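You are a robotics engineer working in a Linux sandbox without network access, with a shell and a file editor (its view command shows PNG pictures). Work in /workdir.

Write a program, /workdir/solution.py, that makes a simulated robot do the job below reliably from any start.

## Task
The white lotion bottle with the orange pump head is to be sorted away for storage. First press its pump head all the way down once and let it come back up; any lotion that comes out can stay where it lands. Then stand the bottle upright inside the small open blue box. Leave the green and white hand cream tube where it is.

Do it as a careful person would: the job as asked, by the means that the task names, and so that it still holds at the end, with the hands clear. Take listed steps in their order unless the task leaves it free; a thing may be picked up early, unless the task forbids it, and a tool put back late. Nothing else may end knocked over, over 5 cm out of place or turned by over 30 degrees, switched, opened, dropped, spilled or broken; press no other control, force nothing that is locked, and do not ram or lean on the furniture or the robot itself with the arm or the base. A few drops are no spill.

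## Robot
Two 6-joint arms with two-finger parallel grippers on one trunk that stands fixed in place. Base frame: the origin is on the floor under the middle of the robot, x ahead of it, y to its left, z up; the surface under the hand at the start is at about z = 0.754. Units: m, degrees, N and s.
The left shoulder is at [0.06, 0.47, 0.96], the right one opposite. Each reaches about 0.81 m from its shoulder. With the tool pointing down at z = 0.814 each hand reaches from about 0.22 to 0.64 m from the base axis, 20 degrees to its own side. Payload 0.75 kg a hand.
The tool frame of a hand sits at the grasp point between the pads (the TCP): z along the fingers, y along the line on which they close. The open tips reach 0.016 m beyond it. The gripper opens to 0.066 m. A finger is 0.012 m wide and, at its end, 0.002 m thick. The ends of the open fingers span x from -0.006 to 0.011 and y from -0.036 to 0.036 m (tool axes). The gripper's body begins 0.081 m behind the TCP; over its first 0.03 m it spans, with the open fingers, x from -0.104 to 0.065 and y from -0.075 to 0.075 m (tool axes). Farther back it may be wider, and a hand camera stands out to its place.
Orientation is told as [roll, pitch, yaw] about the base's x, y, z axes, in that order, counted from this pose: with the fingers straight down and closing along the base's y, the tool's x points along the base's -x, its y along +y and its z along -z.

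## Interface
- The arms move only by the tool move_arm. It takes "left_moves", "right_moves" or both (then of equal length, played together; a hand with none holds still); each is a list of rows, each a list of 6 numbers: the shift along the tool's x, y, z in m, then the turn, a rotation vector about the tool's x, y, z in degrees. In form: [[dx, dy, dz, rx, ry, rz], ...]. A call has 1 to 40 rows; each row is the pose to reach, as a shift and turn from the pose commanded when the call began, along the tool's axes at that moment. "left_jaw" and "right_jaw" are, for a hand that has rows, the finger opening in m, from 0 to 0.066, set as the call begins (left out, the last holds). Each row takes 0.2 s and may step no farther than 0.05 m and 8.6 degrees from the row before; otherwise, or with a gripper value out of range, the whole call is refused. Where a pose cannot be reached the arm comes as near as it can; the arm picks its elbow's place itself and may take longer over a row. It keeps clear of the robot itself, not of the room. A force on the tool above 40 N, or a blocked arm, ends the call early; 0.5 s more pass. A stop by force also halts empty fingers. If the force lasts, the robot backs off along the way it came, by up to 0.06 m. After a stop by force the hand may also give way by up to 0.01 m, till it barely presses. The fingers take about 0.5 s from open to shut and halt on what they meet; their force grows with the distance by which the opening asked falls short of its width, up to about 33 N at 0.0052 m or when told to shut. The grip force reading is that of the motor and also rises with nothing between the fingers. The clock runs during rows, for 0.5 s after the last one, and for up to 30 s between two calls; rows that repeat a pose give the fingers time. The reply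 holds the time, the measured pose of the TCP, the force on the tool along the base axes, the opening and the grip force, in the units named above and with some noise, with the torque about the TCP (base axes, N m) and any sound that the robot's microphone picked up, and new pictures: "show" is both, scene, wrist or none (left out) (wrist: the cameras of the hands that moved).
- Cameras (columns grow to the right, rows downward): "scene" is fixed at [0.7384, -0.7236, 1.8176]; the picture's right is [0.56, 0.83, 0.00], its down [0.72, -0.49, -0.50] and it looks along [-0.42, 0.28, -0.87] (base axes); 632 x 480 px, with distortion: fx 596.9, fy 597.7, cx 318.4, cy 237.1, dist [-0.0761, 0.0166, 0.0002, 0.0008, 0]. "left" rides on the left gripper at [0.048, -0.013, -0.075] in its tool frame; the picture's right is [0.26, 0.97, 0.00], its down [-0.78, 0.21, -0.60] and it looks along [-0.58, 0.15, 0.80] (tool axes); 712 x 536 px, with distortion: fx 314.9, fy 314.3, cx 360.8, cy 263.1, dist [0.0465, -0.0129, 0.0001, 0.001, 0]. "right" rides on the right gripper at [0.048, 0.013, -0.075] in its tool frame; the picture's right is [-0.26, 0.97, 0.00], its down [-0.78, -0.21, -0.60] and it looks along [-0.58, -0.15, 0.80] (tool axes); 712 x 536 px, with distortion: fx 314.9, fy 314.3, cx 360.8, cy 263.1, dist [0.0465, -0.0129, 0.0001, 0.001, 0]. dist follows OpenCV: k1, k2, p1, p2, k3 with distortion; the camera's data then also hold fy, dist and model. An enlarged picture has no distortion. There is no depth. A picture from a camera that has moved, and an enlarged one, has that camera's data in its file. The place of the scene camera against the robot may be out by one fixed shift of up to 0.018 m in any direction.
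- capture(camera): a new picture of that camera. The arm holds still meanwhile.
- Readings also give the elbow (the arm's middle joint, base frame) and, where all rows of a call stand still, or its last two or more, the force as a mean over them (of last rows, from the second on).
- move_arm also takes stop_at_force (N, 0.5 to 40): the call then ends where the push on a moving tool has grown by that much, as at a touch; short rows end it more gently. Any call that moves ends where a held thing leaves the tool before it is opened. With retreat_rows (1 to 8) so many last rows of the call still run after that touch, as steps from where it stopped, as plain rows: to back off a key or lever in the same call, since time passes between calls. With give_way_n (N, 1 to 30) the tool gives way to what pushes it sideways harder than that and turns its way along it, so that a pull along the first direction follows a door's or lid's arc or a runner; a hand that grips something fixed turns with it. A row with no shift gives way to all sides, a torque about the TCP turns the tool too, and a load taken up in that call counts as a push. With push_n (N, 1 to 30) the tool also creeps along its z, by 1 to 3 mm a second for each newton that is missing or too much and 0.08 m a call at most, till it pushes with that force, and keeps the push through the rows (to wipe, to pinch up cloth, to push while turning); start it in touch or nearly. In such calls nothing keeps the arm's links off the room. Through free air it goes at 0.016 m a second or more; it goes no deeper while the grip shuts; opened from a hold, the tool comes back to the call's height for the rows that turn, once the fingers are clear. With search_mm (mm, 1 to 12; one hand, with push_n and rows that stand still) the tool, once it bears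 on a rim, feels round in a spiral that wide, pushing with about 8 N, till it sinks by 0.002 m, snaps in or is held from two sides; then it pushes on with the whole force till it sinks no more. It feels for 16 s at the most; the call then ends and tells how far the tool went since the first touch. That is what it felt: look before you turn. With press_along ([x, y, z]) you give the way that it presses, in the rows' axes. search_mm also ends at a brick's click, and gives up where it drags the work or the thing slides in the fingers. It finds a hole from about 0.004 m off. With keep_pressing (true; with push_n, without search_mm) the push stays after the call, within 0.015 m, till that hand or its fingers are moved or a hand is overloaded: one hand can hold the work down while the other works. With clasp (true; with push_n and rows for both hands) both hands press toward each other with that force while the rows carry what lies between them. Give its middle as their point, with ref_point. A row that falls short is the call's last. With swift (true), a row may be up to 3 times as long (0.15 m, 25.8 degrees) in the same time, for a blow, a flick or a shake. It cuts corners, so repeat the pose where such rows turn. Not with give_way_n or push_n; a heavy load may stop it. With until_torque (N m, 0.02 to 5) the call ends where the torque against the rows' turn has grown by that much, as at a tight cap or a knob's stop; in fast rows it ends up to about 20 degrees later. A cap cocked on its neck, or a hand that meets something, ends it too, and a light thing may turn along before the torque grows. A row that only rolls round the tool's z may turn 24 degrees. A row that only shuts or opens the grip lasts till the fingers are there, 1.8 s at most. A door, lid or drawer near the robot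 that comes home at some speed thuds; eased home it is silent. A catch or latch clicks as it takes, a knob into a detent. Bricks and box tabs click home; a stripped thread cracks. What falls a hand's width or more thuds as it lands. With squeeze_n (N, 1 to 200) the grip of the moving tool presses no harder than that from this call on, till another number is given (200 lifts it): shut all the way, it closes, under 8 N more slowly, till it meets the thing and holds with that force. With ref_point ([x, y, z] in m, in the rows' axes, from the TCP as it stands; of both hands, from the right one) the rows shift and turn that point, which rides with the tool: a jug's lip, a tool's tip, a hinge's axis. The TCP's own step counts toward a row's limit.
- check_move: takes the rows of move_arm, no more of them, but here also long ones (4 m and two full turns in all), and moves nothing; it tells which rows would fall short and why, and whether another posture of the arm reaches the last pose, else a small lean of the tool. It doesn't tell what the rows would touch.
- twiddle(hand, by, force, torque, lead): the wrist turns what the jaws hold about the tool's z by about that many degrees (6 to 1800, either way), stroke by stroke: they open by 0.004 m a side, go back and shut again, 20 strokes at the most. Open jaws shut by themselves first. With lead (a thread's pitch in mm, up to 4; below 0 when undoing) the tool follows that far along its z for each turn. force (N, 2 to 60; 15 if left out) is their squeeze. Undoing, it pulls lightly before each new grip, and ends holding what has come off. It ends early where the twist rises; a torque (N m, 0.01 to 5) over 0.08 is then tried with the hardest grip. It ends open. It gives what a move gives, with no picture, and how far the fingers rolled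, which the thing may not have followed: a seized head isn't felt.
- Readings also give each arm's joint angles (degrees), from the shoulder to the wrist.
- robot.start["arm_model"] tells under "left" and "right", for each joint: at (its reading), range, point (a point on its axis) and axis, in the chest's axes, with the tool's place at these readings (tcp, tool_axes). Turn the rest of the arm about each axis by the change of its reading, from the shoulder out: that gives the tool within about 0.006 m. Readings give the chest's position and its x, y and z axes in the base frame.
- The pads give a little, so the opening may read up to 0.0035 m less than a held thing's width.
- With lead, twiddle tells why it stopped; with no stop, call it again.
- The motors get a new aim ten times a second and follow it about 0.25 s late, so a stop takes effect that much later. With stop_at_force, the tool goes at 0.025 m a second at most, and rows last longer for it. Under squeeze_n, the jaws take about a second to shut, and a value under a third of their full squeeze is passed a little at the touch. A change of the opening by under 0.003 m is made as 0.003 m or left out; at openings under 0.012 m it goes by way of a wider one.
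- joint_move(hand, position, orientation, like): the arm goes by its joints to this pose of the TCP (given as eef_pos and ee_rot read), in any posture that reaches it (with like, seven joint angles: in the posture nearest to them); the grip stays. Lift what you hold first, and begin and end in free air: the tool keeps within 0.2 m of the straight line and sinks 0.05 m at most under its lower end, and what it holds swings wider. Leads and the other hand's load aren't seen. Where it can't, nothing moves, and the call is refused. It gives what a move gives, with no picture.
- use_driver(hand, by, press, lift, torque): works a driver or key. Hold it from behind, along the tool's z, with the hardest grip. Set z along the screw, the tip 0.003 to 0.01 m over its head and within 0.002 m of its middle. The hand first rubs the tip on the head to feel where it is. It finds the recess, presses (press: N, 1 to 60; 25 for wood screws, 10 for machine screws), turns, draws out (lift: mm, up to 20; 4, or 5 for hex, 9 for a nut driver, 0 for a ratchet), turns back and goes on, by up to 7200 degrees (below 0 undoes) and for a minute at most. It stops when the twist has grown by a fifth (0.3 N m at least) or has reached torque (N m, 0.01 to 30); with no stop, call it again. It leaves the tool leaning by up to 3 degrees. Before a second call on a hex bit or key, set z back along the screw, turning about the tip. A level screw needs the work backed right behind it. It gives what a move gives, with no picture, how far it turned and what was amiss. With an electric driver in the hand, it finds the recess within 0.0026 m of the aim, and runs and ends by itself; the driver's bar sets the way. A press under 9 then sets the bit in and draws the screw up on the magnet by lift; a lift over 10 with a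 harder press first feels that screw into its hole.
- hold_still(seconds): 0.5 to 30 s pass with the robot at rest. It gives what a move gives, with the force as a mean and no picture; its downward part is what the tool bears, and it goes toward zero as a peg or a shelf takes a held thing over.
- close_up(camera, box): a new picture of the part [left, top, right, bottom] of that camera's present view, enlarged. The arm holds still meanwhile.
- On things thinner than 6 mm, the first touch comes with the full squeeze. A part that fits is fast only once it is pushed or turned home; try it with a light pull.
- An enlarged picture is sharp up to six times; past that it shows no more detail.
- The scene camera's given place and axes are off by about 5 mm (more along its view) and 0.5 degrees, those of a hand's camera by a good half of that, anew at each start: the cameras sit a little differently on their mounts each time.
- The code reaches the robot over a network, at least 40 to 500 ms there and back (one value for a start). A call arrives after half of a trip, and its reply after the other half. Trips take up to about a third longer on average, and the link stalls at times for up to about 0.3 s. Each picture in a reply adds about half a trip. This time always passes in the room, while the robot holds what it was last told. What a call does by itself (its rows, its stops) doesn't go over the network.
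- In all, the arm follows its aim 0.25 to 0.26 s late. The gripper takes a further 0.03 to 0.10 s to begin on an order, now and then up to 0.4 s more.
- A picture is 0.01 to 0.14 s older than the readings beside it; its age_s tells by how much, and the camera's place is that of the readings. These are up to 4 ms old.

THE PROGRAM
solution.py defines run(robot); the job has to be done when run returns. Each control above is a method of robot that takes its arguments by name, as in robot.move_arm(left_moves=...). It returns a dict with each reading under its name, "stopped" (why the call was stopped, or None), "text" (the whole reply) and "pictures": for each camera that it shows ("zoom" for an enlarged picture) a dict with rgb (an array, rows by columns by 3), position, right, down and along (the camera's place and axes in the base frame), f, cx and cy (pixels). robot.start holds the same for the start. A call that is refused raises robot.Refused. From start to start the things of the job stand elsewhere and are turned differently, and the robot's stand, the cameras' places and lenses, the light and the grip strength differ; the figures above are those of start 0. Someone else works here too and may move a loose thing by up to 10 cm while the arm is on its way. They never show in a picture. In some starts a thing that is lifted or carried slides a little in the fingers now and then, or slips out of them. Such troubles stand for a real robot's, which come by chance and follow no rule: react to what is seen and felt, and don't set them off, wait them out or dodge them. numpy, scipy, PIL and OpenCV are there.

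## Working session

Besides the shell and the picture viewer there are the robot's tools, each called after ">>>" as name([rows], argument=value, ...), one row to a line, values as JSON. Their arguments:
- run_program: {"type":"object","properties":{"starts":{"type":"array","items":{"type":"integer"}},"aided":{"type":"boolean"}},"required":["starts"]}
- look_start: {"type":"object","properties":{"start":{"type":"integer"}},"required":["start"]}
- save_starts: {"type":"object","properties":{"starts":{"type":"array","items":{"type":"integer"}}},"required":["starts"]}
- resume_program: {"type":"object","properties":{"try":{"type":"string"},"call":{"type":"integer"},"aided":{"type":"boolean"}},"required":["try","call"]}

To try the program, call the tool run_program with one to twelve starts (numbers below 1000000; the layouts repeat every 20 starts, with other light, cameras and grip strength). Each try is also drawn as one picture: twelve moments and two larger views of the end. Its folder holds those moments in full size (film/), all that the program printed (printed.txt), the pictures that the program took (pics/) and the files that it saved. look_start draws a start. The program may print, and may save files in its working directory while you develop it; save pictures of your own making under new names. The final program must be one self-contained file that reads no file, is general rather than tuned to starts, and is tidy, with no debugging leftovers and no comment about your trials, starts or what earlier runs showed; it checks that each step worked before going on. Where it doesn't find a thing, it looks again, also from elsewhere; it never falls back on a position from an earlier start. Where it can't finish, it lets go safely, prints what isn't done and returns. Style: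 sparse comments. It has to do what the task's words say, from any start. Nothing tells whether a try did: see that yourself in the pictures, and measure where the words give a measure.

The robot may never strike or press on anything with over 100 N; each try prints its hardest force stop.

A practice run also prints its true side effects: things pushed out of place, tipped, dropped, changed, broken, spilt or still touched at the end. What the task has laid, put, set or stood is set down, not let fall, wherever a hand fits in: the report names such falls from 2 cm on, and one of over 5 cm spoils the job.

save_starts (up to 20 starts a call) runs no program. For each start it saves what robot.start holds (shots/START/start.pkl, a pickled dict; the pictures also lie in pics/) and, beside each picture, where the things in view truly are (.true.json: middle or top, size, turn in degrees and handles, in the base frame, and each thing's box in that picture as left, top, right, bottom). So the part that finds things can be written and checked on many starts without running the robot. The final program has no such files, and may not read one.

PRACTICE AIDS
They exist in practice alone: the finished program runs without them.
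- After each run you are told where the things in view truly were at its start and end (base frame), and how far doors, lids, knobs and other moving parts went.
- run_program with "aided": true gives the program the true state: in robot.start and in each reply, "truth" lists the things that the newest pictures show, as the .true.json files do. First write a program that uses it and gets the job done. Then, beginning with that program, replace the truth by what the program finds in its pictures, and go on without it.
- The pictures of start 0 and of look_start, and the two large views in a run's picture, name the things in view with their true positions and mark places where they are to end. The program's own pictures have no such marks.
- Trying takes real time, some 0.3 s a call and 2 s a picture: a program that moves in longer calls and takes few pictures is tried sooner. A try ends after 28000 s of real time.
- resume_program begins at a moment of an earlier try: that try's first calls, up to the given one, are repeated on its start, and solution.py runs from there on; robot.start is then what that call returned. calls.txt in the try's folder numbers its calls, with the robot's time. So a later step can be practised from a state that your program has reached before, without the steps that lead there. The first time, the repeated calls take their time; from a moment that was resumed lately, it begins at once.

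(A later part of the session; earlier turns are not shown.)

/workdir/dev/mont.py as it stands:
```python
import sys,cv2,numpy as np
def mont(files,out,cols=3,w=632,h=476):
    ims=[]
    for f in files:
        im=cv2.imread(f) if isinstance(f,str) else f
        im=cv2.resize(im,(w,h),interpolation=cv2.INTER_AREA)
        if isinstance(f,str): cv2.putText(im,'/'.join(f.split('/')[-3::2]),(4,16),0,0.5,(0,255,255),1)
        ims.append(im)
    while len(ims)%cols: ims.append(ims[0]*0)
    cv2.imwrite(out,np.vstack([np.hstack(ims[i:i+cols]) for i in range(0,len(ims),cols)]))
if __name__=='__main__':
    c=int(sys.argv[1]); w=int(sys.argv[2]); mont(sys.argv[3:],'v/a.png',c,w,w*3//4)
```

>>> run_program(starts=[5,11,4], aided=true)

```text
start 5: the program ran to its end; ended at 11 s after 10 calls; force stops 0; side effects: none; picture: runs/004_start5/film.png
truly, at the start (base frame, m): body lotion pump bottle pump middle [0.435, 0.071, 0.949], slid to -0.0 (shut 0.0, open 0.013); body lotion pump bottle middle [0.434, 0.081, 0.839], turned 97.0 degrees; card box top [0.576, -0.207, 0.755], turned -141.0 degrees; hand cream tube middle [0.283, 0.06, 0.821], turned -47.0 degrees
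truly, at the end (base frame, m): body lotion pump bottle pump middle [0.435, 0.071, 0.949], slid to -0.0 (shut 0.0, open 0.013); body lotion pump bottle middle [0.434, 0.081, 0.839], turned 97.0 degrees; card box top [0.576, -0.207, 0.755], turned -141.0 degrees; hand cream tube middle [0.283, 0.06, 0.821], turned -47.0 degrees
truly, parts that move: body lotion pump bottle pump slides from 0 (shut) to 13 (open) mm: -0 at the start, -0 to -0 on the way, -0 at the end
view t 3.1 [0.4128, 0.0997, 1.0071] [0.0, -30.2, -45.7] F [5.5, -7.5, 5.2] w 0.066 0.0 | [0.434, 0.081, 0.956] -0.0 [0.434, 0.081, 0.839] 0
view t 4.3 [0.414, 0.1025, 1.005] [-0.1, -29.9, -46.2] F [5.1, -7.0, 3.7] w 0.066 0.0 | [0.434, 0.081, 0.956] -0.0 [0.434, 0.081, 0.839] 0
view t 6.6 [0.3867, 0.1328, 0.9878] [-0.6, -58.8, -45.3] F [11.0, -12.1, -1.6] w 0.066 0.0 | [0.434, 0.081, 0.956] -0.0 [0.434, 0.081, 0.839] 0
view t 7.8 [0.3853, 0.1327, 0.9963] [-0.1, -60.2, -46.3] F [10.6, -11.7, -3.1] w 0.066 0.2 | [0.434, 0.081, 0.956] -0.0 [0.434, 0.081, 0.839] 0
view t 9.4 [0.3708, 0.1461, 1.0076] [0.4, -81.6, -46.7] F [3.4, -1.4, 8.2] w 0.066 0.0 | [0.434, 0.081, 0.956] -0.0 [0.434, 0.081, 0.839] 0
view t 10.6 [0.3725, 0.1451, 0.9901] [0.8, -80.2, -47.2] F [0.8, -3.1, 7.6] w 0.066 0.0 | [0.434, 0.081, 0.956] -0.0 [0.434, 0.081, 0.839] 0

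start 11: the program ran to its end; ended at 10 s after 10 calls; force stops 0; side effects: none; picture: runs/004_start11/film.png
truly, at the start (base frame, m): body lotion pump bottle pump middle [0.535, 0.089, 0.945], slid to -0.0 (shut 0.0, open 0.013); body lotion pump bottle middle [0.534, 0.079, 0.835], turned -93.0 degrees; card box top [0.587, -0.143, 0.751], turned 22.0 degrees; hand cream tube middle [0.402, 0.128, 0.817], turned -48.0 degrees
truly, at the end (base frame, m): body lotion pump bottle pump middle [0.535, 0.089, 0.945], slid to -0.0 (shut 0.0, open 0.013); body lotion pump bottle middle [0.534, 0.079, 0.835], turned -93.0 degrees; card box top [0.587, -0.143, 0.751], turned 22.0 degrees; hand cream tube middle [0.402, 0.128, 0.817], turned -48.0 degrees; gift box middle [0.587, -0.143, 0.773], turned 22.0 degrees
truly, parts that move: body lotion pump bottle pump slides from 0 (shut) to 13 (open) mm: -0 at the start, -0 to -0 on the way, -0 at the end; binder clip jaw turns from 0 (shut) to 40 (open) degrees: -0 at the start, -0 to -0 on the way, -0 at the end
view t 3.0 [0.5084, 0.0989, 1.0028] [0.0, -29.5, -39.5] F [-14.1, 10.3, -2.4] w 0.066 0.0 | [0.534, 0.079, 0.952] -0.0 [0.534, 0.079, 0.835] 0
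view t 4.2 [0.51, 0.0985, 1.0015] [-0.2, -29.8, -39.3] F [-14.1, 11.6, -3.1] w 0.066 0.1 | [0.534, 0.079, 0.952] -0.0 [0.534, 0.079, 0.835] 0
view t 6.2 [0.4861, 0.1214, 0.9793] [0.2, -59.0, -39.5] F [12.8, -9.4, -2.0] w 0.066 0.0 | [0.534, 0.079, 0.952] -0.0 [0.534, 0.079, 0.835] 0
view t 7.4 [0.4794, 0.1242, 0.9926] [-0.1, -60.4, -39.4] F [12.1, -10.3, -3.0] w 0.066 0.1 | [0.534, 0.079, 0.952] -0.0 [0.534, 0.079, 0.835] 0
view t 9.0 [0.4631, 0.1352, 1.0047] [0.4, -81.8, -40.7] F [1.5, -2.5, 6.4] w 0.066 0.0 | [0.534, 0.079, 0.952] -0.0 [0.534, 0.079, 0.835] 0
view t 10.2 [0.4654, 0.1375, 0.9862] [-1.3, -80.1, -37.9] F [2.3, -2.0, 6.3] w 0.066 0.1 | [0.534, 0.079, 0.952] -0.0 [0.534, 0.079, 0.835] 0

start 4: the program ran to its end; ended at 12 s after 10 calls; force stops 0; side effects: none; picture: runs/004_start4/film.png
truly, at the start (base frame, m): body lotion pump bottle pump middle [0.469, 0.179, 0.949], slid to -0.0 (shut 0.0, open 0.013); body lotion pump bottle middle [0.478, 0.183, 0.839], turned 24.0 degrees; card box top [0.486, -0.056, 0.754], turned -102.0 degrees; hand cream tube middle [0.321, 0.26, 0.82], turned -44.0 degrees; gift box middle [0.486, -0.056, 0.776], turned -102.0 degrees
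truly, at the end (base frame, m): body lotion pump bottle pump middle [0.469, 0.179, 0.949], slid to -0.0 (shut 0.0, open 0.013); body lotion pump bottle middle [0.478, 0.183, 0.839], turned 24.0 degrees; card box top [0.486, -0.056, 0.754], turned -102.0 degrees; hand cream tube middle [0.321, 0.26, 0.82], turned -44.0 degrees; gift box middle [0.486, -0.056, 0.776], turned -102.0 degrees; clear tape middle [0.268, 0.586, 0.759]
truly, parts that move: body lotion pump bottle pump slides from 0 (shut) to 13 (open) mm: -0 at the start, -0 to -0 on the way, -0 at the end
view t 3.6 [0.4519, 0.199, 1.0126] [-0.1, -30.6, -34.4] F [0.2, -1.2, 7.4] w 0.066 0.1 | [0.478, 0.183, 0.955] -0.0 [0.478, 0.183, 0.839] 0
view t 5.0 [0.4538, 0.1999, 1.0057] [-0.1, -30.3, -34.4] F [1.1, -1.2, 7.6] w 0.066 0.1 | [0.478, 0.183, 0.955] -0.0 [0.478, 0.183, 0.839] 0
view t 7.2 [0.4214, 0.2222, 0.9803] [0.4, -58.0, -34.8] F [13.1, -9.7, -2.1] w 0.066 0.1 | [0.478, 0.183, 0.955] -0.0 [0.478, 0.183, 0.839] 0
view t 8.6 [0.42, 0.2224, 0.9955] [-0.5, -60.0, -34.2] F [11.6, -9.8, -2.3] w 0.066 0.1 | [0.478, 0.183, 0.955] -0.0 [0.478, 0.183, 0.839] 0
view t 10.4 [0.4037, 0.2347, 1.0036] [-0.9, -81.9, -33.7] F [1.7, -1.4, 9.3] w 0.066 0.1 | [0.478, 0.183, 0.955] -0.0 [0.478, 0.183, 0.839] 0
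view t 11.8 [0.4052, 0.2348, 0.9891] [-1.1, -80.1, -33.0] F [1.9, 0.7, 9.2] w 0.066 0.2 | [0.478, 0.183, 0.955] -0.0 [0.478, 0.183, 0.839] 0
```

```bash
cd /workdir; ls runs/004_start5/pics/*.png; python3 dev/mont.py 3 600 $(for s in 5 11 4; do ls runs/004_start$s/pics/*.png | tail -3; done)
```

```text
runs/004_start5/pics/000_left.png
runs/004_start5/pics/000_right.png
runs/004_start5/pics/000_scene.png
runs/004_start5/pics/001_zoom.png
runs/004_start5/pics/002_zoom.png
runs/004_start5/pics/003_zoom.png
runs/004_start5/pics/005_left.png
runs/004_start5/pics/008_left.png
runs/004_start5/pics/010_left.png
runs/004_start5/pics/011_zoom.png
```

View /workdir/v/a.png

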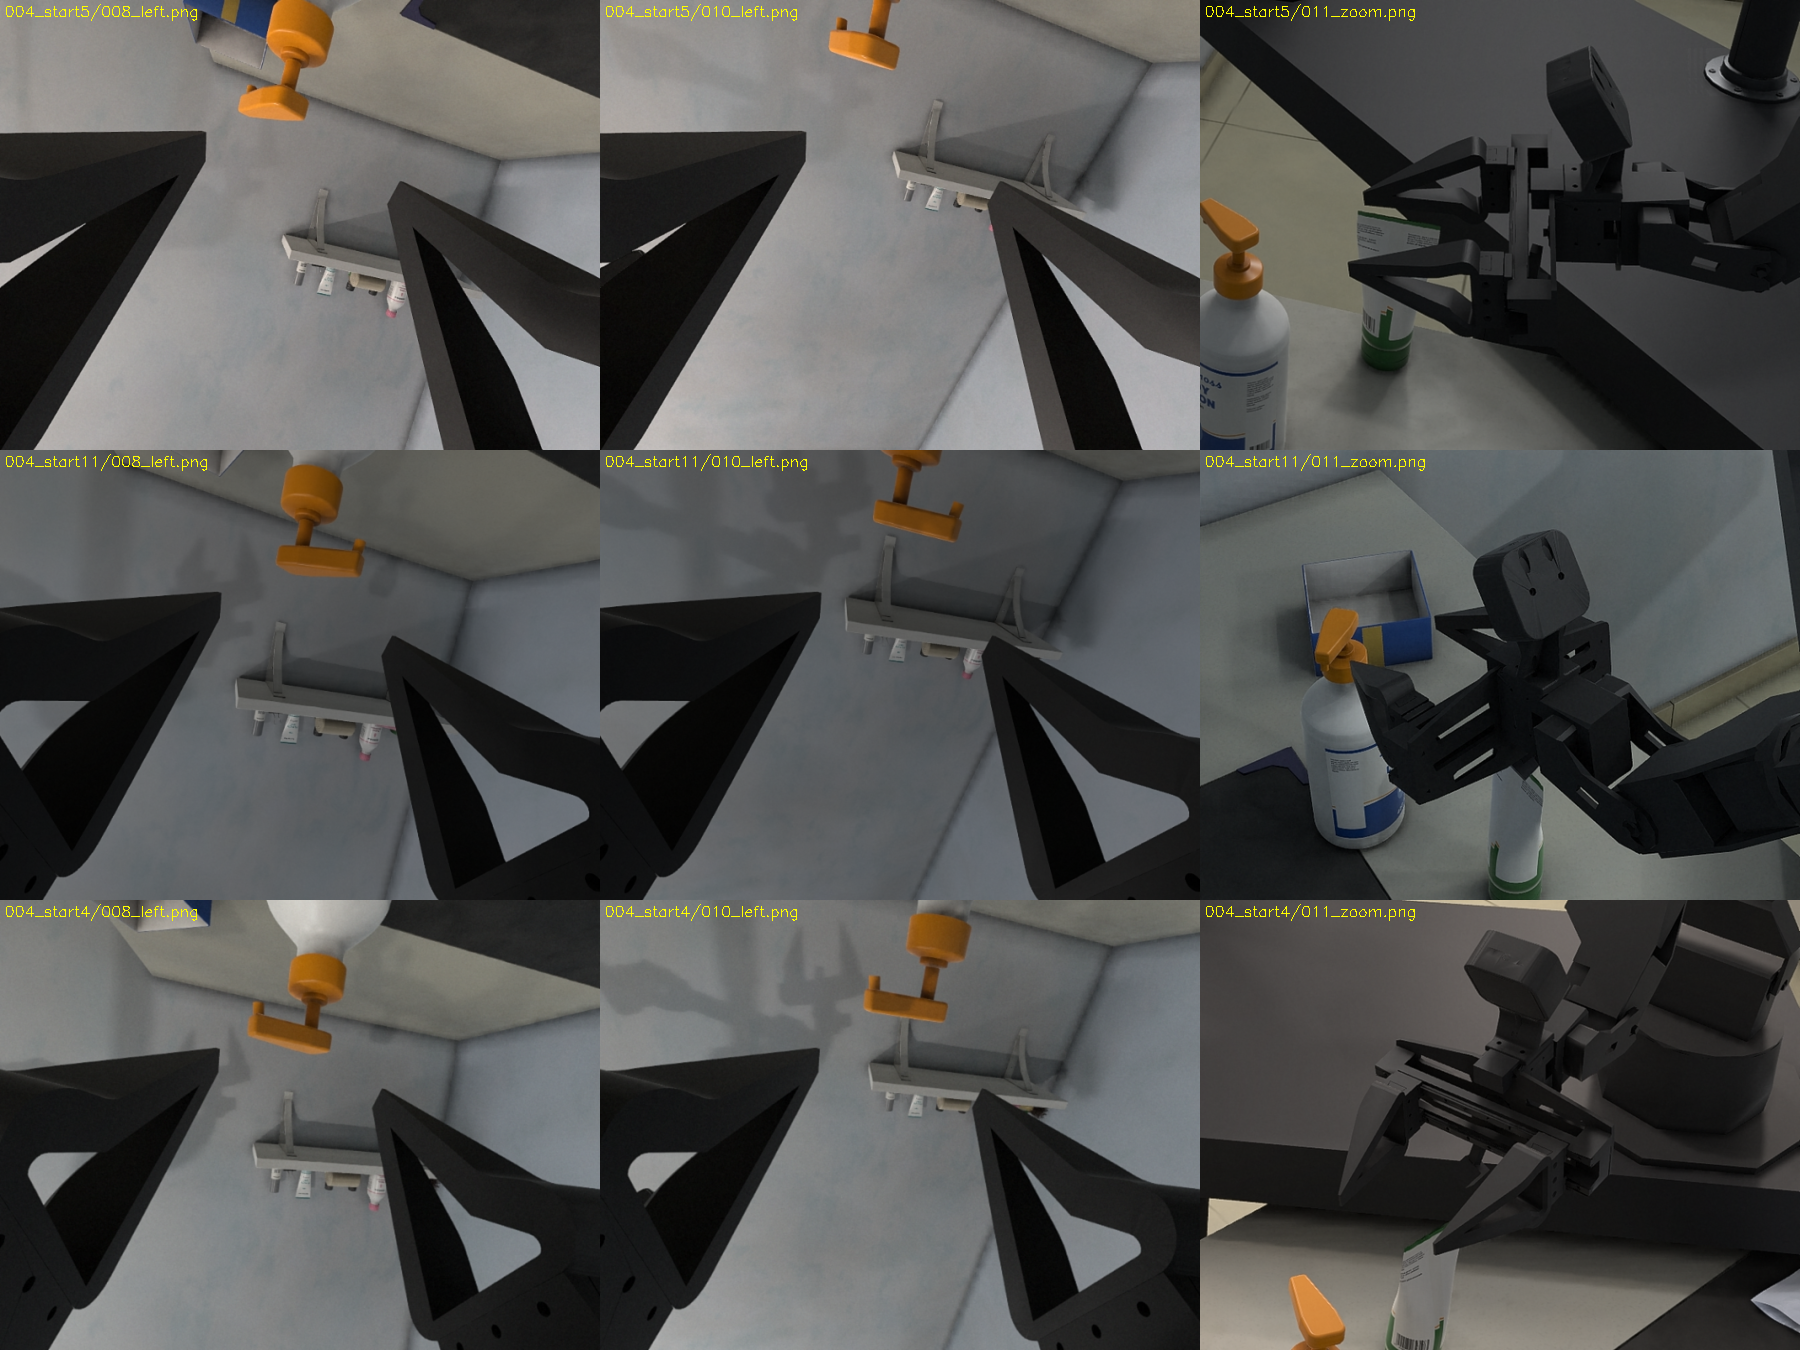

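```bash
cd /workdir; cat > dev/colors.py <<'EOF'
import pickle,json,numpy as np,cv2
for i in range(20):
    s=pickle.load(open(f'shots/{i}/start.pkl','rb'))
    out=[]
    for c in ['scene','right','left']:
        im=cv2.GaussianBlur(s['pictures'][c]['rgb'],(0,0),0.8); hsv=cv2.cvtColor(im.astype(np.float32)/255,cv2.COLOR_RGB2HSV)
        H,S,V=hsv[...,0],hsv[...,1],hsv[...,2]
        m=((H>15)&(H<60)&(S>0.55)&(V>0.12)).astype(np.uint8)
        n,l,st,_=cv2.connectedComponentsWithStats(m)
        for k in range(1,n):
            if st[k,4]>25: q=l==k; out.append('%s O%d:h%.0f s%.2f v%.2f'%(c[0],st[k,4],np.median(H[q]),np.median(S[q]),np.median(V[q])))
        if c=='scene':
          m=((H>200)&(H<250)&(S>0.45)&(V>0.08)).astype(np.uint8)
          n,l,st,_=cv2.connectedComponentsWithStats(m)
          for k in range(1,n):
            if st[k,4]>120: q=l==k; out.append('%s B%d:h%.0f s%.2f v%.2f'%(c[0],st[k,4],np.median(H[q]),np.median(S[q]),np.median(V[q])))
    print(i,' | '.join(out))
EOF
python3 dev/colors.py
```

```text
0 s O482:h32 s0.74 v0.54 | s B344:h219 s0.60 v0.21 | r O119:h42 s0.60 v0.33 | r O1431:h32 s0.84 v0.60
1 s O915:h33 s0.83 v0.46 | s O130:h46 s0.64 v0.21 | s B990:h218 s0.65 v0.19 | s B467:h218 s0.68 v0.16 | s B232:h217 s0.58 v0.20 | r O2857:h34 s0.86 v0.59 | l O1985:h32 s0.87 v0.63
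2 s O568:h32 s0.77 v0.38 | s B926:h222 s0.62 v0.30 | s B189:h223 s0.58 v0.24 | s B218:h222 s0.56 v0.24 | l O1586:h34 s0.82 v0.61
3 s O357:h32 s0.81 v0.54 | s O46:h43 s0.60 v0.30 | s B584:h220 s0.60 v0.22 | s B247:h220 s0.64 v0.25
4 s O652:h29 s0.73 v0.55 | s O43:h40 s0.59 v0.31 | s B491:h222 s0.55 v0.24 | s B205:h222 s0.55 v0.24 | r O92:h39 s0.61 v0.53 | l O191:h42 s0.61 v0.46 | l O1421:h33 s0.86 v0.55
5 s O949:h32 s0.74 v0.39 | s B301:h220 s0.62 v0.29 | s B1666:h221 s0.66 v0.22 | s B342:h221 s0.65 v0.21 | l O1899:h31 s0.85 v0.76
6 s O421:h33 s0.71 v0.44 | s B449:h221 s0.62 v0.22 | r O2651:h34 s0.81 v0.57 | l O1658:h34 s0.83 v0.55
7 s O151:h34 s0.77 v0.41 | s B143:h218 s0.62 v0.22 | r O177:h33 s0.70 v0.45
8 s O132:h31 s0.68 v0.41 | r O854:h32 s0.81 v0.56
9 s O475:h34 s0.81 v0.27 | s B1102:h219 s0.66 v0.18 | s B263:h219 s0.61 v0.17 | r O70:h44 s0.58 v0.44 | l O1269:h34 s0.83 v0.51
10 s O505:h30 s0.68 v0.33 | s B159:h220 s0.59 v0.18 | s B277:h220 s0.70 v0.18 | s B329:h220 s0.65 v0.18 | r O32:h46 s0.57 v0.34 | r O167:h33 s0.77 v0.44 | l O538:h32 s0.78 v0.42
11 s O1028:h34 s0.80 v0.51 | s B626:h220 s0.70 v0.28 | s B368:h219 s0.64 v0.27 | r O588:h30 s0.77 v0.47 | l O1495:h32 s0.86 v0.50
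12 s O94:h44 s0.60 v0.28 | s O734:h30 s0.70 v0.58 | s B420:h220 s0.64 v0.22 | s B378:h221 s0.62 v0.22 | s B198:h217 s0.80 v0.20 | l O1190:h33 s0.81 v0.76
13 s O571:h32 s0.76 v0.38 | s B575:h220 s0.59 v0.23 | s B310:h221 s0.64 v0.22 | r O51:h44 s0.58 v0.43 | l O992:h32 s0.86 v0.55
14 s O323:h31 s0.84 v0.54 | s B580:h220 s0.68 v0.25 | r O86:h44 s0.61 v0.42 | r O353:h32 s0.74 v0.51
15 s O208:h30 s0.71 v0.47 | s B415:h220 s0.60 v0.23
16 s O252:h31 s0.78 v0.35 | s B210:h221 s0.52 v0.20 | r O85:h43 s0.61 v0.45 | l O855:h34 s0.80 v0.47
17 s O433:h33 s0.80 v0.53 | s O27:h43 s0.60 v0.40 | s B169:h219 s0.65 v0.31 | s B187:h218 s0.65 v0.33 | l O222:h40 s0.60 v0.54 | l O679:h31 s0.81 v0.72
18 s O953:h31 s0.83 v0.52 | s B1111:h220 s0.64 v0.25 | r O918:h31 s0.83 v0.60 | r O30:h40 s0.58 v0.42 | l O2148:h35 s0.84 v0.58
19 s O330:h33 s0.84 v0.39 | s B525:h218 s0.69 v0.24 | l O1735:h33 s0.78 v0.68
```

```bash
cd /workdir; cat > dev/shapefit.py <<'EOF'
import pickle,numpy as np,cv2
from scipy.spatial.transform import Rotation as Rot
from scipy.optimize import least_squares
from scipy.ndimage import map_coordinates
import sys; sys.path.insert(0,'dev')
from mont import mont
np.set_printoptions(precision=4,suppress=True,linewidth=200)
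class Shot:
    def __init__(s,p):
        s.K=np.array([[p['f'],0,p['cx']],[0,p.get('fy',p['f']),p['cy']],[0,0,1]])
        s.rgb=cv2.undistort(p['rgb'],s.K,np.array(p['dist'])) if 'dist' in p else p['rgb']
        s.R=np.array([p['right'],p['down'],p['along']]); s.c=np.array(p['position'])
    def proj(s,X):
        q=(X-s.c)@s.R.T@s.K.T; return q[...,:2]/q[...,2:]
def outline(sh):
    im=cv2.GaussianBlur(sh.rgb.astype(np.float32)/255,(0,0),0.8); hsv=cv2.cvtColor(im,cv2.COLOR_RGB2HSV)
    m=((hsv[...,0]>15)&(hsv[...,0]<39)&(hsv[...,1]>0.55)&(hsv[...,2]>0.12)).astype(np.uint8)
    m=cv2.morphologyEx(m,cv2.MORPH_CLOSE,np.ones((3,3)))
    c=max(cv2.findContours(m,cv2.RETR_EXTERNAL,cv2.CHAIN_APPROX_NONE)[0],key=cv2.contourArea)[:,0].astype(float)
    t=np.roll(c,-3,0)-np.roll(c,3,0); t/=np.linalg.norm(t,axis=1)[:,None]+1e-9; n=np.c_[-t[:,1],t[:,0]]
    o=np.arange(-3,3.1,.5); P=c[:,None]+o[None,:,None]*n[:,None]
    v=map_coordinates(im[...,0]-im[...,2],[P[...,1],P[...,0]],order=1,mode='nearest')
    g=np.maximum(-np.diff(v,axis=1),0)**2; off=(g*(o[:-1]+.25)).sum(1)/(g.sum(1)+1e-12)
    H,W=m.shape; ok=(c.min(1)>6)&(c[:,0]<W-7)&(c[:,1]<H-7)
    p=(c+off[:,None]*n)[ok]; return p[::max(1,len(p)//250)]
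A=np.linspace(0,2*np.pi,32,endpoint=False)
def lathe(pr,x=0): return np.concatenate([np.c_[x+r*np.cos(A),r*np.sin(A),A*0+z] for r,z in pr])
names='cr c0 c1 cb rr r1 sr h0 xb wb xm wm xf wf hb sx sr2 s0 h0f h1f'.split()
g0=np.array([17,153,173,2,8,177,4.2,193,-13.5,9,0,12,35,5,1.,31,2.7,187,193,205])
def parts(g):
    cr,c0,c1,cb,rr,r1,sr,h0,xb,wb,xm,wm,xf,wf,hb,sx,sr2,s0,h0f,h1f=g
    H=[]
    for ins,z,zf in((hb,h0,h0f),(0,h0+hb,h0f+hb),(0,205-hb,h1f-hb),(hb,205,h1f)):
        for x,w in((xb+ins,wb-1.5-ins/2),(xb+1.5+ins/2,wb-ins),(xm,wm-ins),(xf-1.2-ins/2,wf-ins),(xf-ins,wf-1.2-ins/2)):
            zz=zf if x>20 else z
            H+=[[x,w,zz],[x,-w,zz]]
    return [p/1000-[0,0,.18] for p in(lathe([(cr-.5,c0),(cr,c0+.5),(cr,c1-cb),(cr-cb,c1)]),lathe([(rr,c1),(rr,r1-.5),(rr-.5,r1)]),lathe([(sr,r1),(sr,h0+1)]),np.array(H),lathe([(sr2,s0),(sr2,h0+2)],sx))]
def sd(sh,ps,x,pts,draw=None):
    R=Rot.from_rotvec([x[3],x[4],0]).as_matrix()@Rot.from_euler('z',x[5]).as_matrix(); out=[]
    for p in ps:
        q=sh.proj(p@R.T+x[:3]); h=q[cv2.convexHull(q.astype(np.float32),returnPoints=False)[:,0]]
        e=np.roll(h,-1,0)-h; n=np.c_[e[:,1],-e[:,0]]/np.linalg.norm(e,axis=1)[:,None]
        out.append((pts@n.T-(n*h).sum(1)).max(1))
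        if draw is not None: cv2.polylines(draw,[((h+.5)*3-.5).round().astype(np.int32)],True,(255,255,0),1)
    return np.min(out,0)
if __name__=='__main__':
  D=[]
  for run,idx in(('004_start5',[2,5,7]),('004_start11',[2,5,7]),('004_start4',[2,5,7]),('003_start0',[1,2,40])):
    L=pickle.load(open(f'runs/{run}/log.pkl','rb'))
    for i in idx:
        r=L[i][1]
        for c,p in r['pictures'].items():
            if c=='scene': continue
            T={t['name'][-4:]:t for t in r['truth']}
            sh=Shot(p); pts=outline(sh); x=np.r_[np.array(T['pump']['handles'][0])-[0,0,.025],0,0,np.radians(T['ttle']['yaw']+180)]; xt=x.copy()
            z=(x[:3]-sh.c)@sh.R[2]; x[:3]+=(pts.mean(0)-sh.proj(x[:3]))@sh.R[:2]*z/sh.K[0,0]
            sg=np.array([.015]*3+[.01]*3) if c=='zoom' else np.array([.004]*3+[.06]*3)
            sc=z/sh.K[0,0]/.0003
            x=least_squares(lambda x:np.r_[sd(sh,parts(g0),x,pts)*sc,(x-xt)/sg],x,x_scale=sg,loss='soft_l1').x
            D.append((sh,pts,x,xt,sg,sc,run,c))
  def res(v):
    ps=parts(v[:len(g0)]); X=v[len(g0):].reshape(-1,6)
    return np.concatenate([np.r_[sd(d[0],ps,x,d[1])*d[5],(x-d[3])/d[4]] for d,x in zip(D,X)])
  o=least_squares(res,np.r_[g0,np.concatenate([d[2] for d in D])],x_scale=np.r_[g0*0+1,np.concatenate([d[4] for d in D])],loss='soft_l1',max_nfev=40)
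  g=o.x[:len(g0)]; print(dict(zip(names,g.round(2).tolist()))); ims=[]
  for d,x in zip(D,o.x[len(g0):].reshape(-1,6)):
    im=cv2.resize(d[0].rgb[...,::-1],None,fx=3,fy=3); r=sd(d[0],parts(g),x,d[1],im)
    print(d[6:],(x-d[3])[:3]*1000,np.degrees(x-d[3])[3:],np.median(abs(r)).round(2))
    a,b=d[1].min(0)*3,d[1].max(0)*3; m=(a+b)/2; w=(b-a).max()*.55
    ims.append(cv2.getRectSubPix(im,(int(2*w),int(2*w)),tuple(m)))
  mont(ims,'v/a.png',4,400,400)
EOF
time python3 dev/shapefit.py
```

```text
{'cr': 16.01, 'c0': 158.44, 'c1': 172.32, 'cb': 0.12, 'rr': 6.75, 'r1': 178.07, 'sr': 3.94, 'h0': 194.7, 'xb': -9.88, 'wb': 9.7, 'xm': 4.73, 'wm': 10.68, 'xf': 37.19, 'wf': 4.95, 'hb': 0.65, 'sx': 34.4, 'sr2': 2.61, 's0': 188.53, 'h0f': 195.07, 'h1f': 204.82}
('004_start5', 'zoom') [2.2374 7.7806 8.1774] [-0.0282 -0.8747  0.7345] 1.02
('004_start5', 'left') [-7.4186  4.7509  3.4912] [ 1.8444 -1.5129 -0.8833] 0.17
('004_start5', 'left') [-16.3682  -3.0719  -2.943 ] [ 1.6465 -0.802  -2.2124] 0.17
('004_start11', 'zoom') [ 0.5926 19.4306 11.726 ] [-0.0901  0.3324 -0.4751] 0.38
('004_start11', 'left') [ 0.0034  1.3107 -1.9985] [1.1722 0.8024 2.0574] 0.14
('004_start11', 'left') [-3.0238 -5.2701 -4.1234] [-0.0007  2.4902  1.0095] 0.14
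('004_start4', 'zoom') [-3.6159  0.5909 -2.2641] [-0.2462 -1.1002  1.0205] 0.73
('004_start4', 'left') [ 2.3691 -9.4139  4.1175] [-4.7966  0.8844  5.131 ] 0.15
('004_start4', 'left') [ 4.4135 -1.2269 10.2201] [-5.4361  1.9645  3.6305] 0.17
('003_start0', 'right') [-1.0991 -7.2465  4.4776] [-4.2808 -0.3671  2.925 ] 0.27
('003_start0', 'right') [-8.6203 -3.2756  4.1257] [-3.5921  1.661   3.2438] 0.17
real	0m10.066s
user	0m12.663s
sys	0m0.174s
```

View /workdir/v/a.png

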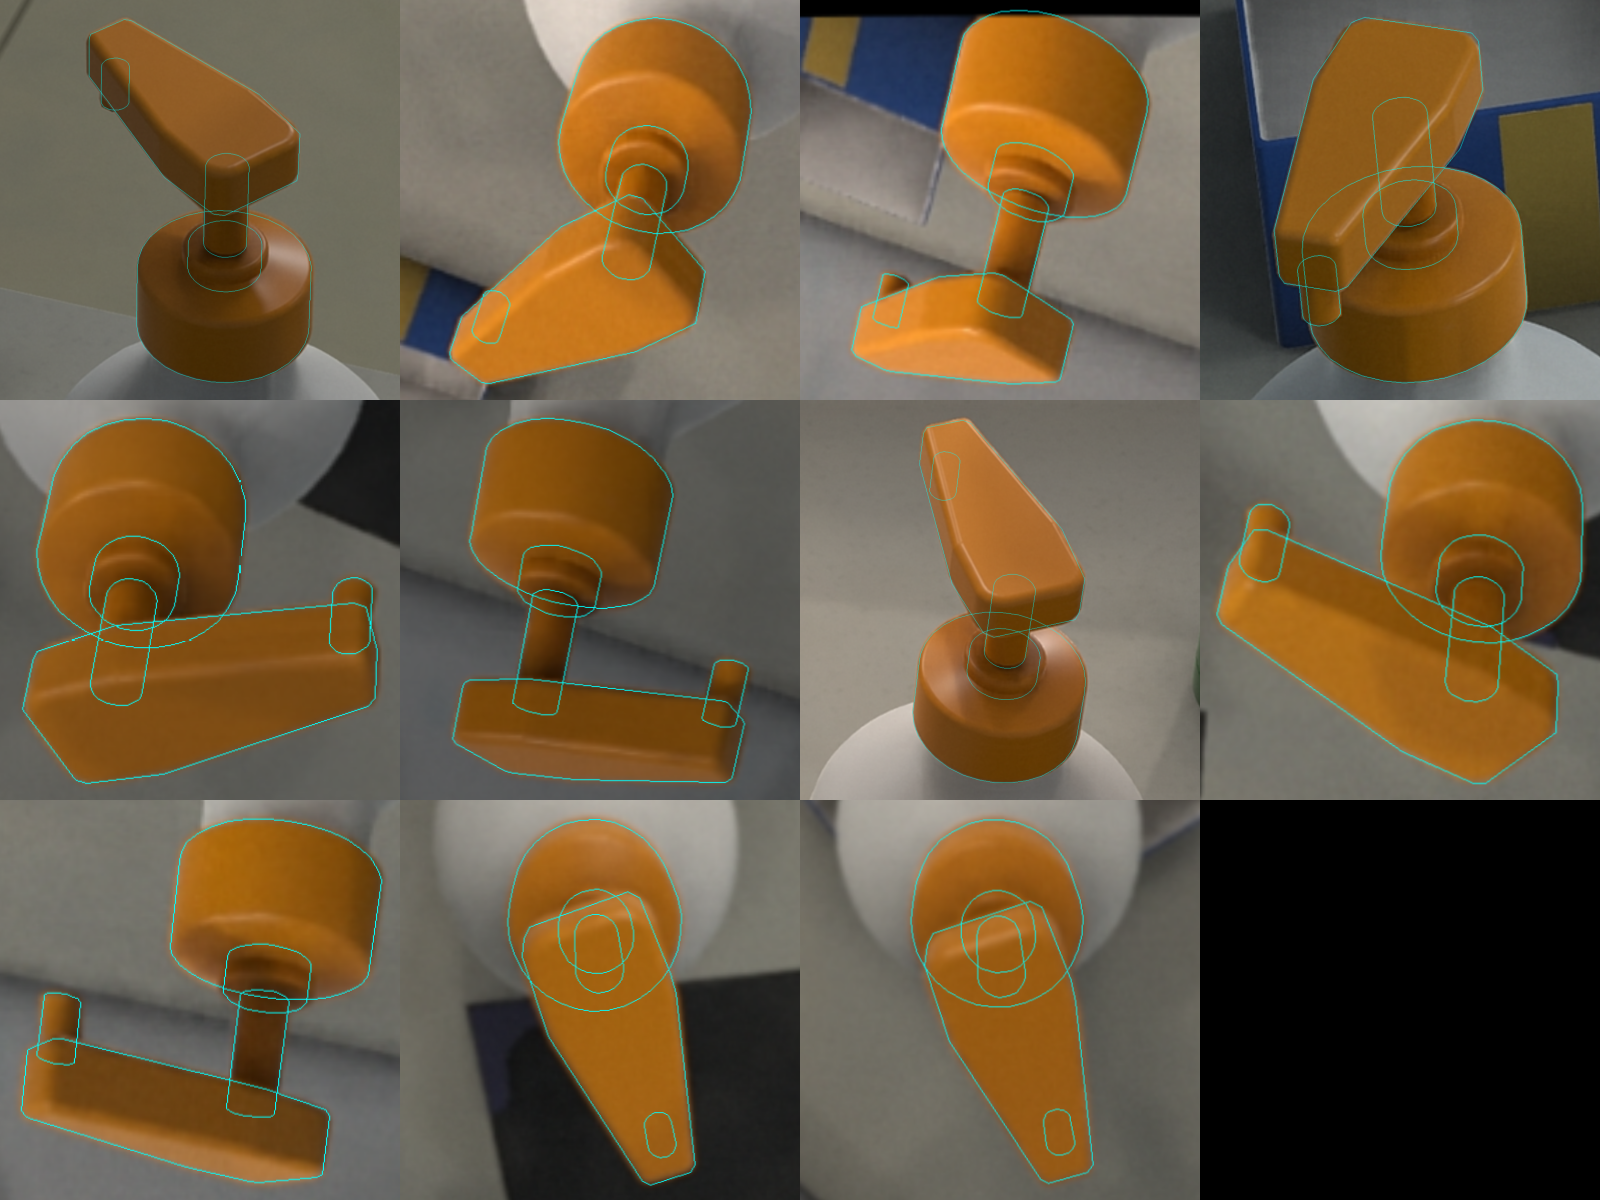

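```bash
cd /workdir; cat > dev/bodyfit.py <<'EOF'
from shapefit import *
g=np.array([16.01,158.44,172.32,.12,6.75,178.07,3.94,194.7,-9.88,9.7,4.73,10.68,37.19,4.95,.65,34.4,2.61,188.53,195.07,204.82])
prof=np.array([(31,0),(34.5,2),(36,6),(36,118),(35,125),(32,131),(17,150),(14,155),(14,158)])/1000
ims=[]
for run in('004_start5','004_start11','004_start4'):
    r=pickle.load(open(f'runs/{run}/log.pkl','rb'))[1][1]; T={t['name'][-4:]:t for t in r['truth']}
    sh=Shot(r['pictures']['zoom']); pts=outline(sh); x=np.r_[np.array(T['pump']['handles'][0])-[0,0,.025],0,0,np.radians(T['ttle']['yaw']+180)]; xt=x.copy()
    z=(x[:3]-sh.c)@sh.R[2]; x[:3]+=(pts.mean(0)-sh.proj(x[:3]))@sh.R[:2]*z/sh.K[0,0]
    sg=np.array([.1]*3+[.003]*2+[.1])
    x=least_squares(lambda x:np.r_[sd(sh,parts(g),x,pts),(x-xt)/sg],x,x_scale=sg,loss='soft_l1').x
    print(np.linalg.norm(x[:3]-sh.c)/np.linalg.norm(xt[:3]-sh.c),np.degrees(x-xt)[3:])
    R=Rot.from_rotvec([x[3],x[4],0]).as_matrix()
    im=cv2.resize(cv2.convertScaleAbs(sh.rgb[...,::-1],alpha=1.5),None,fx=2,fy=2)
    for p in prof:
        q=sh.proj((lathe([p])-[0,0,.18])@R.T+x[:3])
        for a in q: cv2.circle(im,tuple(((a+.5)*2-.5).round().astype(int).tolist()),1,(0,0,255),-1)
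    u=int(q[:,0].mean()*2); ims.append(im[:,u-250:u+250])
L=[]
for side in(1,-1):
    acc=[]
    for i in range(20):
        s=pickle.load(open(f'shots/{i}/start.pkl','rb'))
        for h,sg in(('right',1),('left',-1)):
            sh=Shot(s['pictures'][h]); R=Rot.from_euler('xyz',s[h+'_ee_rot'],degrees=True).as_matrix()@np.diag([-1,1,-1.])
            X,Z=np.meshgrid(np.arange(-40,40,.2)/1000,np.arange(-66,30,.2)/1000)
            q=sh.proj(np.dstack([X,X*0+.033*side*sg,Z])@R.T+s[h+'_eef_pos']).astype(np.float32)
            acc.append(cv2.remap(sh.rgb,q[...,0],q[...,1],1))
    im=cv2.convertScaleAbs(np.mean(acc,0),alpha=2.5)
    for k in range(0,400,50): im[:,k]=(0,255,0) if k==200 else (0,90,0)
    for k in range(30,480,50): im[k]=(0,255,0) if k==330 else (0,90,0)
    L.append(im[:479])
cv2.imwrite('v/a.png',np.hstack([i[:958] for i in ims]+[np.vstack(L)]))
EOF
cd dev; cd ..; PYTHONPATH=dev python3 dev/bodyfit.py
```

```text
Traceback (most recent call last):
  File "/workdir/dev/bodyfit.py", line 1, in <module>
    from shapefit import *
  File "/workdir/dev/shapefit.py", line 1, in <module>
    import pickle,numpy as np,cv2
ModuleNotFoundError: No module named 'cv2'
```

View /workdir/v/a.png

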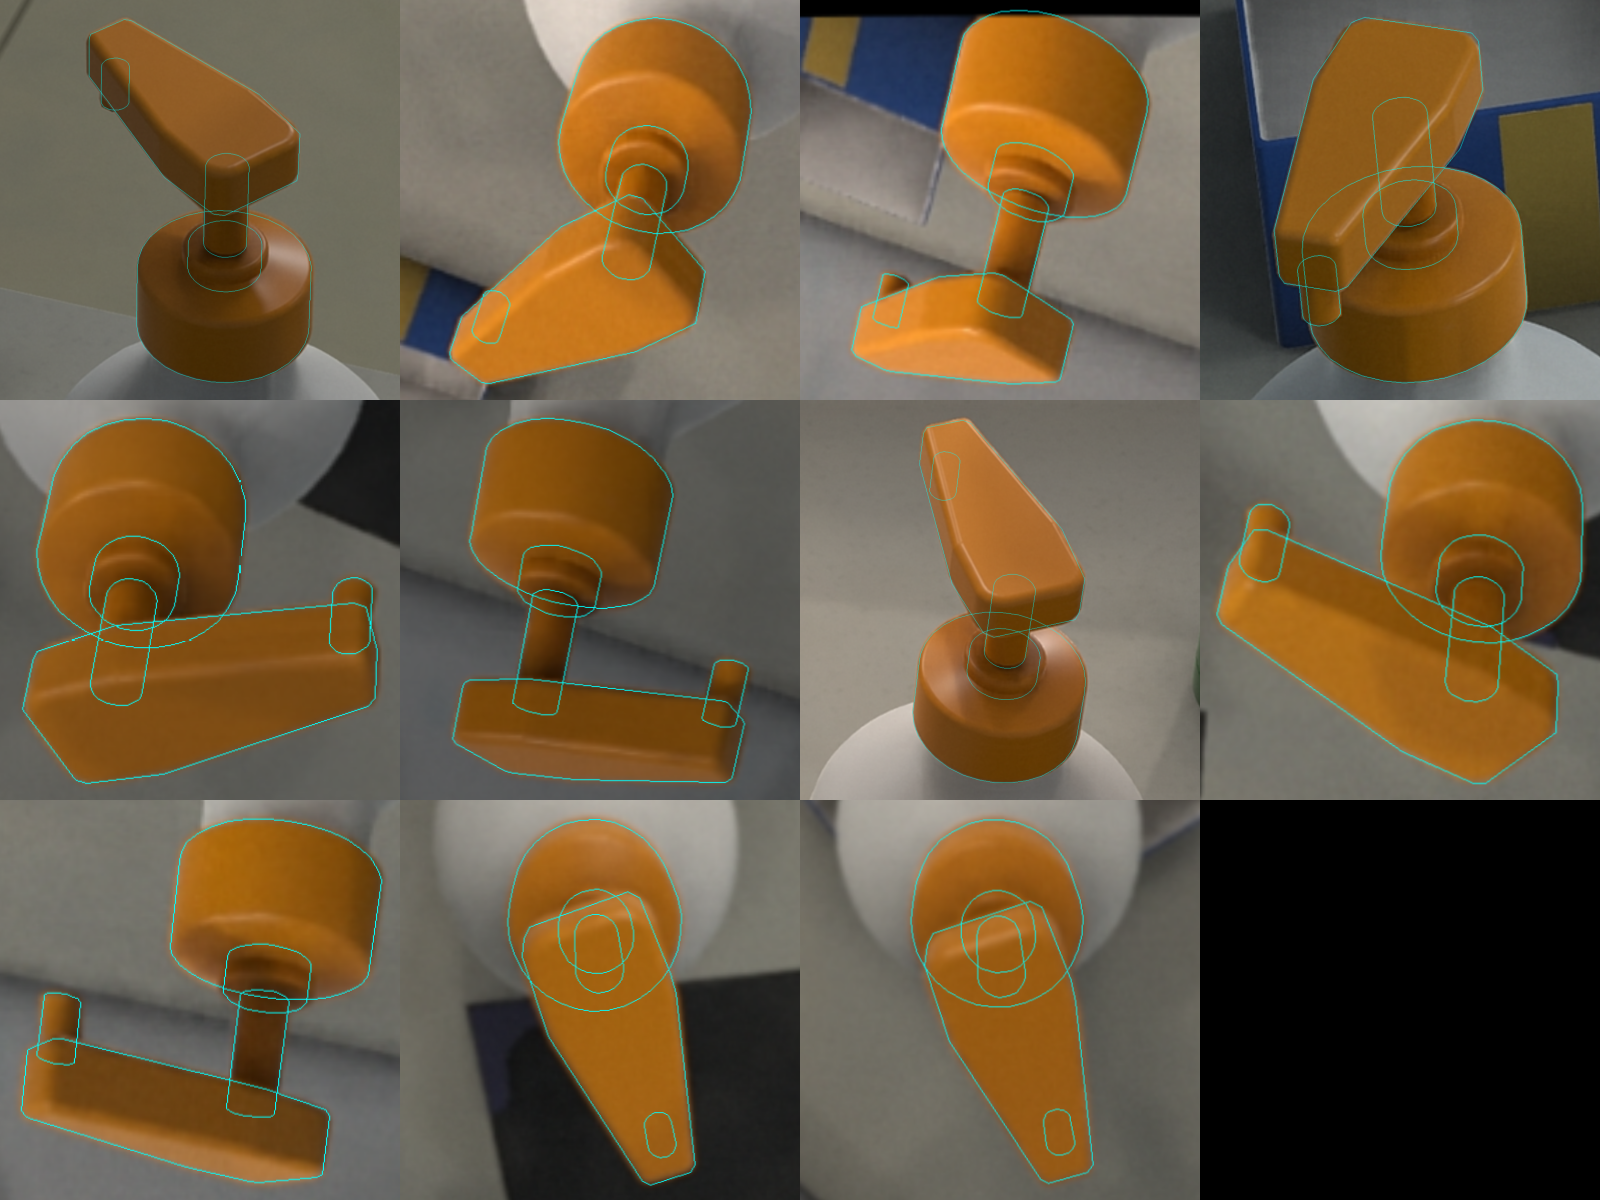

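```bash
cd /workdir; rm v/a.png; python3 dev/bodyfit.py; python3 -c "
import pickle,numpy as np
from scipy.spatial.transform import Rotation as Rot
np.set_printoptions(precision=4,suppress=True,linewidth=200)
for i in range(0,20,3):
    s=pickle.load(open(f'shots/{i}/start.pkl','rb'))
    for h in ('right',):
        R=Rot.from_euler('xyz',s[h+'_ee_rot'],degrees=True).as_matrix()@np.diag([-1,1,-1.]);p=s['pictures'][h]
        print(i,h,R.T@(p['position']-s[h+'_eef_pos']),R.T@p['along'],R.T@p['right'],p['cx'],p['cy'],p['dist'],s['pictures']['scene']['dist'])
"
```

```text
0.990603850076045 [ 0.0814 -0.9984  0.2878]
0.9736679527499337 [-0.0748  0.1827 -0.4114]
1.0087529074499375 [-0.1995 -1.1331  0.186 ]
0 right [ 0.048   0.013  -0.0735] [-0.5768 -0.1515  0.8026] [-0.2566  0.9666 -0.002 ] 360.8 263.1 [ 0.0465 -0.0129  0.0001  0.001   0.    ] [-0.0761  0.0166  0.0002  0.0008  0.    ]
3 right [ 0.048   0.0128 -0.0738] [-0.5773 -0.1533  0.802 ] [-0.2569  0.9664 -0.0002] 360.8 263.1 [ 0.0465 -0.0129  0.0001  0.001   0.    ] [-0.0761  0.0166  0.0002  0.0008  0.    ]
6 right [ 0.0479  0.0129 -0.0732] [-0.5761 -0.1537  0.8028] [-0.2567  0.9666  0.0009] 360.8 263.1 [ 0.0465 -0.0129  0.0001  0.001   0.    ] [-0.0761  0.0166  0.0002  0.0008  0.    ]
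9 right [ 0.0481  0.0127 -0.0735] [-0.5771 -0.1536  0.8021] [-0.2563  0.9666  0.0008] 360.8 263.1 [ 0.0465 -0.0129  0.0001  0.001   0.    ] [-0.0761  0.0166  0.0002  0.0008  0.    ]
12 right [ 0.0479  0.0129 -0.0733] [-0.5761 -0.1525  0.803 ] [-0.2561  0.9666 -0.0002] 360.8 263.1 [ 0.0465 -0.0129  0.0001  0.001   0.    ] [-0.0761  0.0166  0.0002  0.0008  0.    ]
15 right [ 0.0482  0.0132 -0.0737] [-0.5764 -0.154   0.8025] [-0.2568  0.9665  0.001 ] 360.8 263.1 [ 0.0465 -0.0129  0.0001  0.001   0.    ] [-0.0761  0.0166  0.0002  0.0008  0.    ]
18 right [ 0.048   0.0128 -0.0735] [-0.5775 -0.1529  0.8019] [-0.2567  0.9665 -0.0005] 360.8 263.1 [ 0.0465 -0.0129  0.0001  0.001   0.    ] [-0.0761  0.0166  0.0002  0.0008  0.    ]
```

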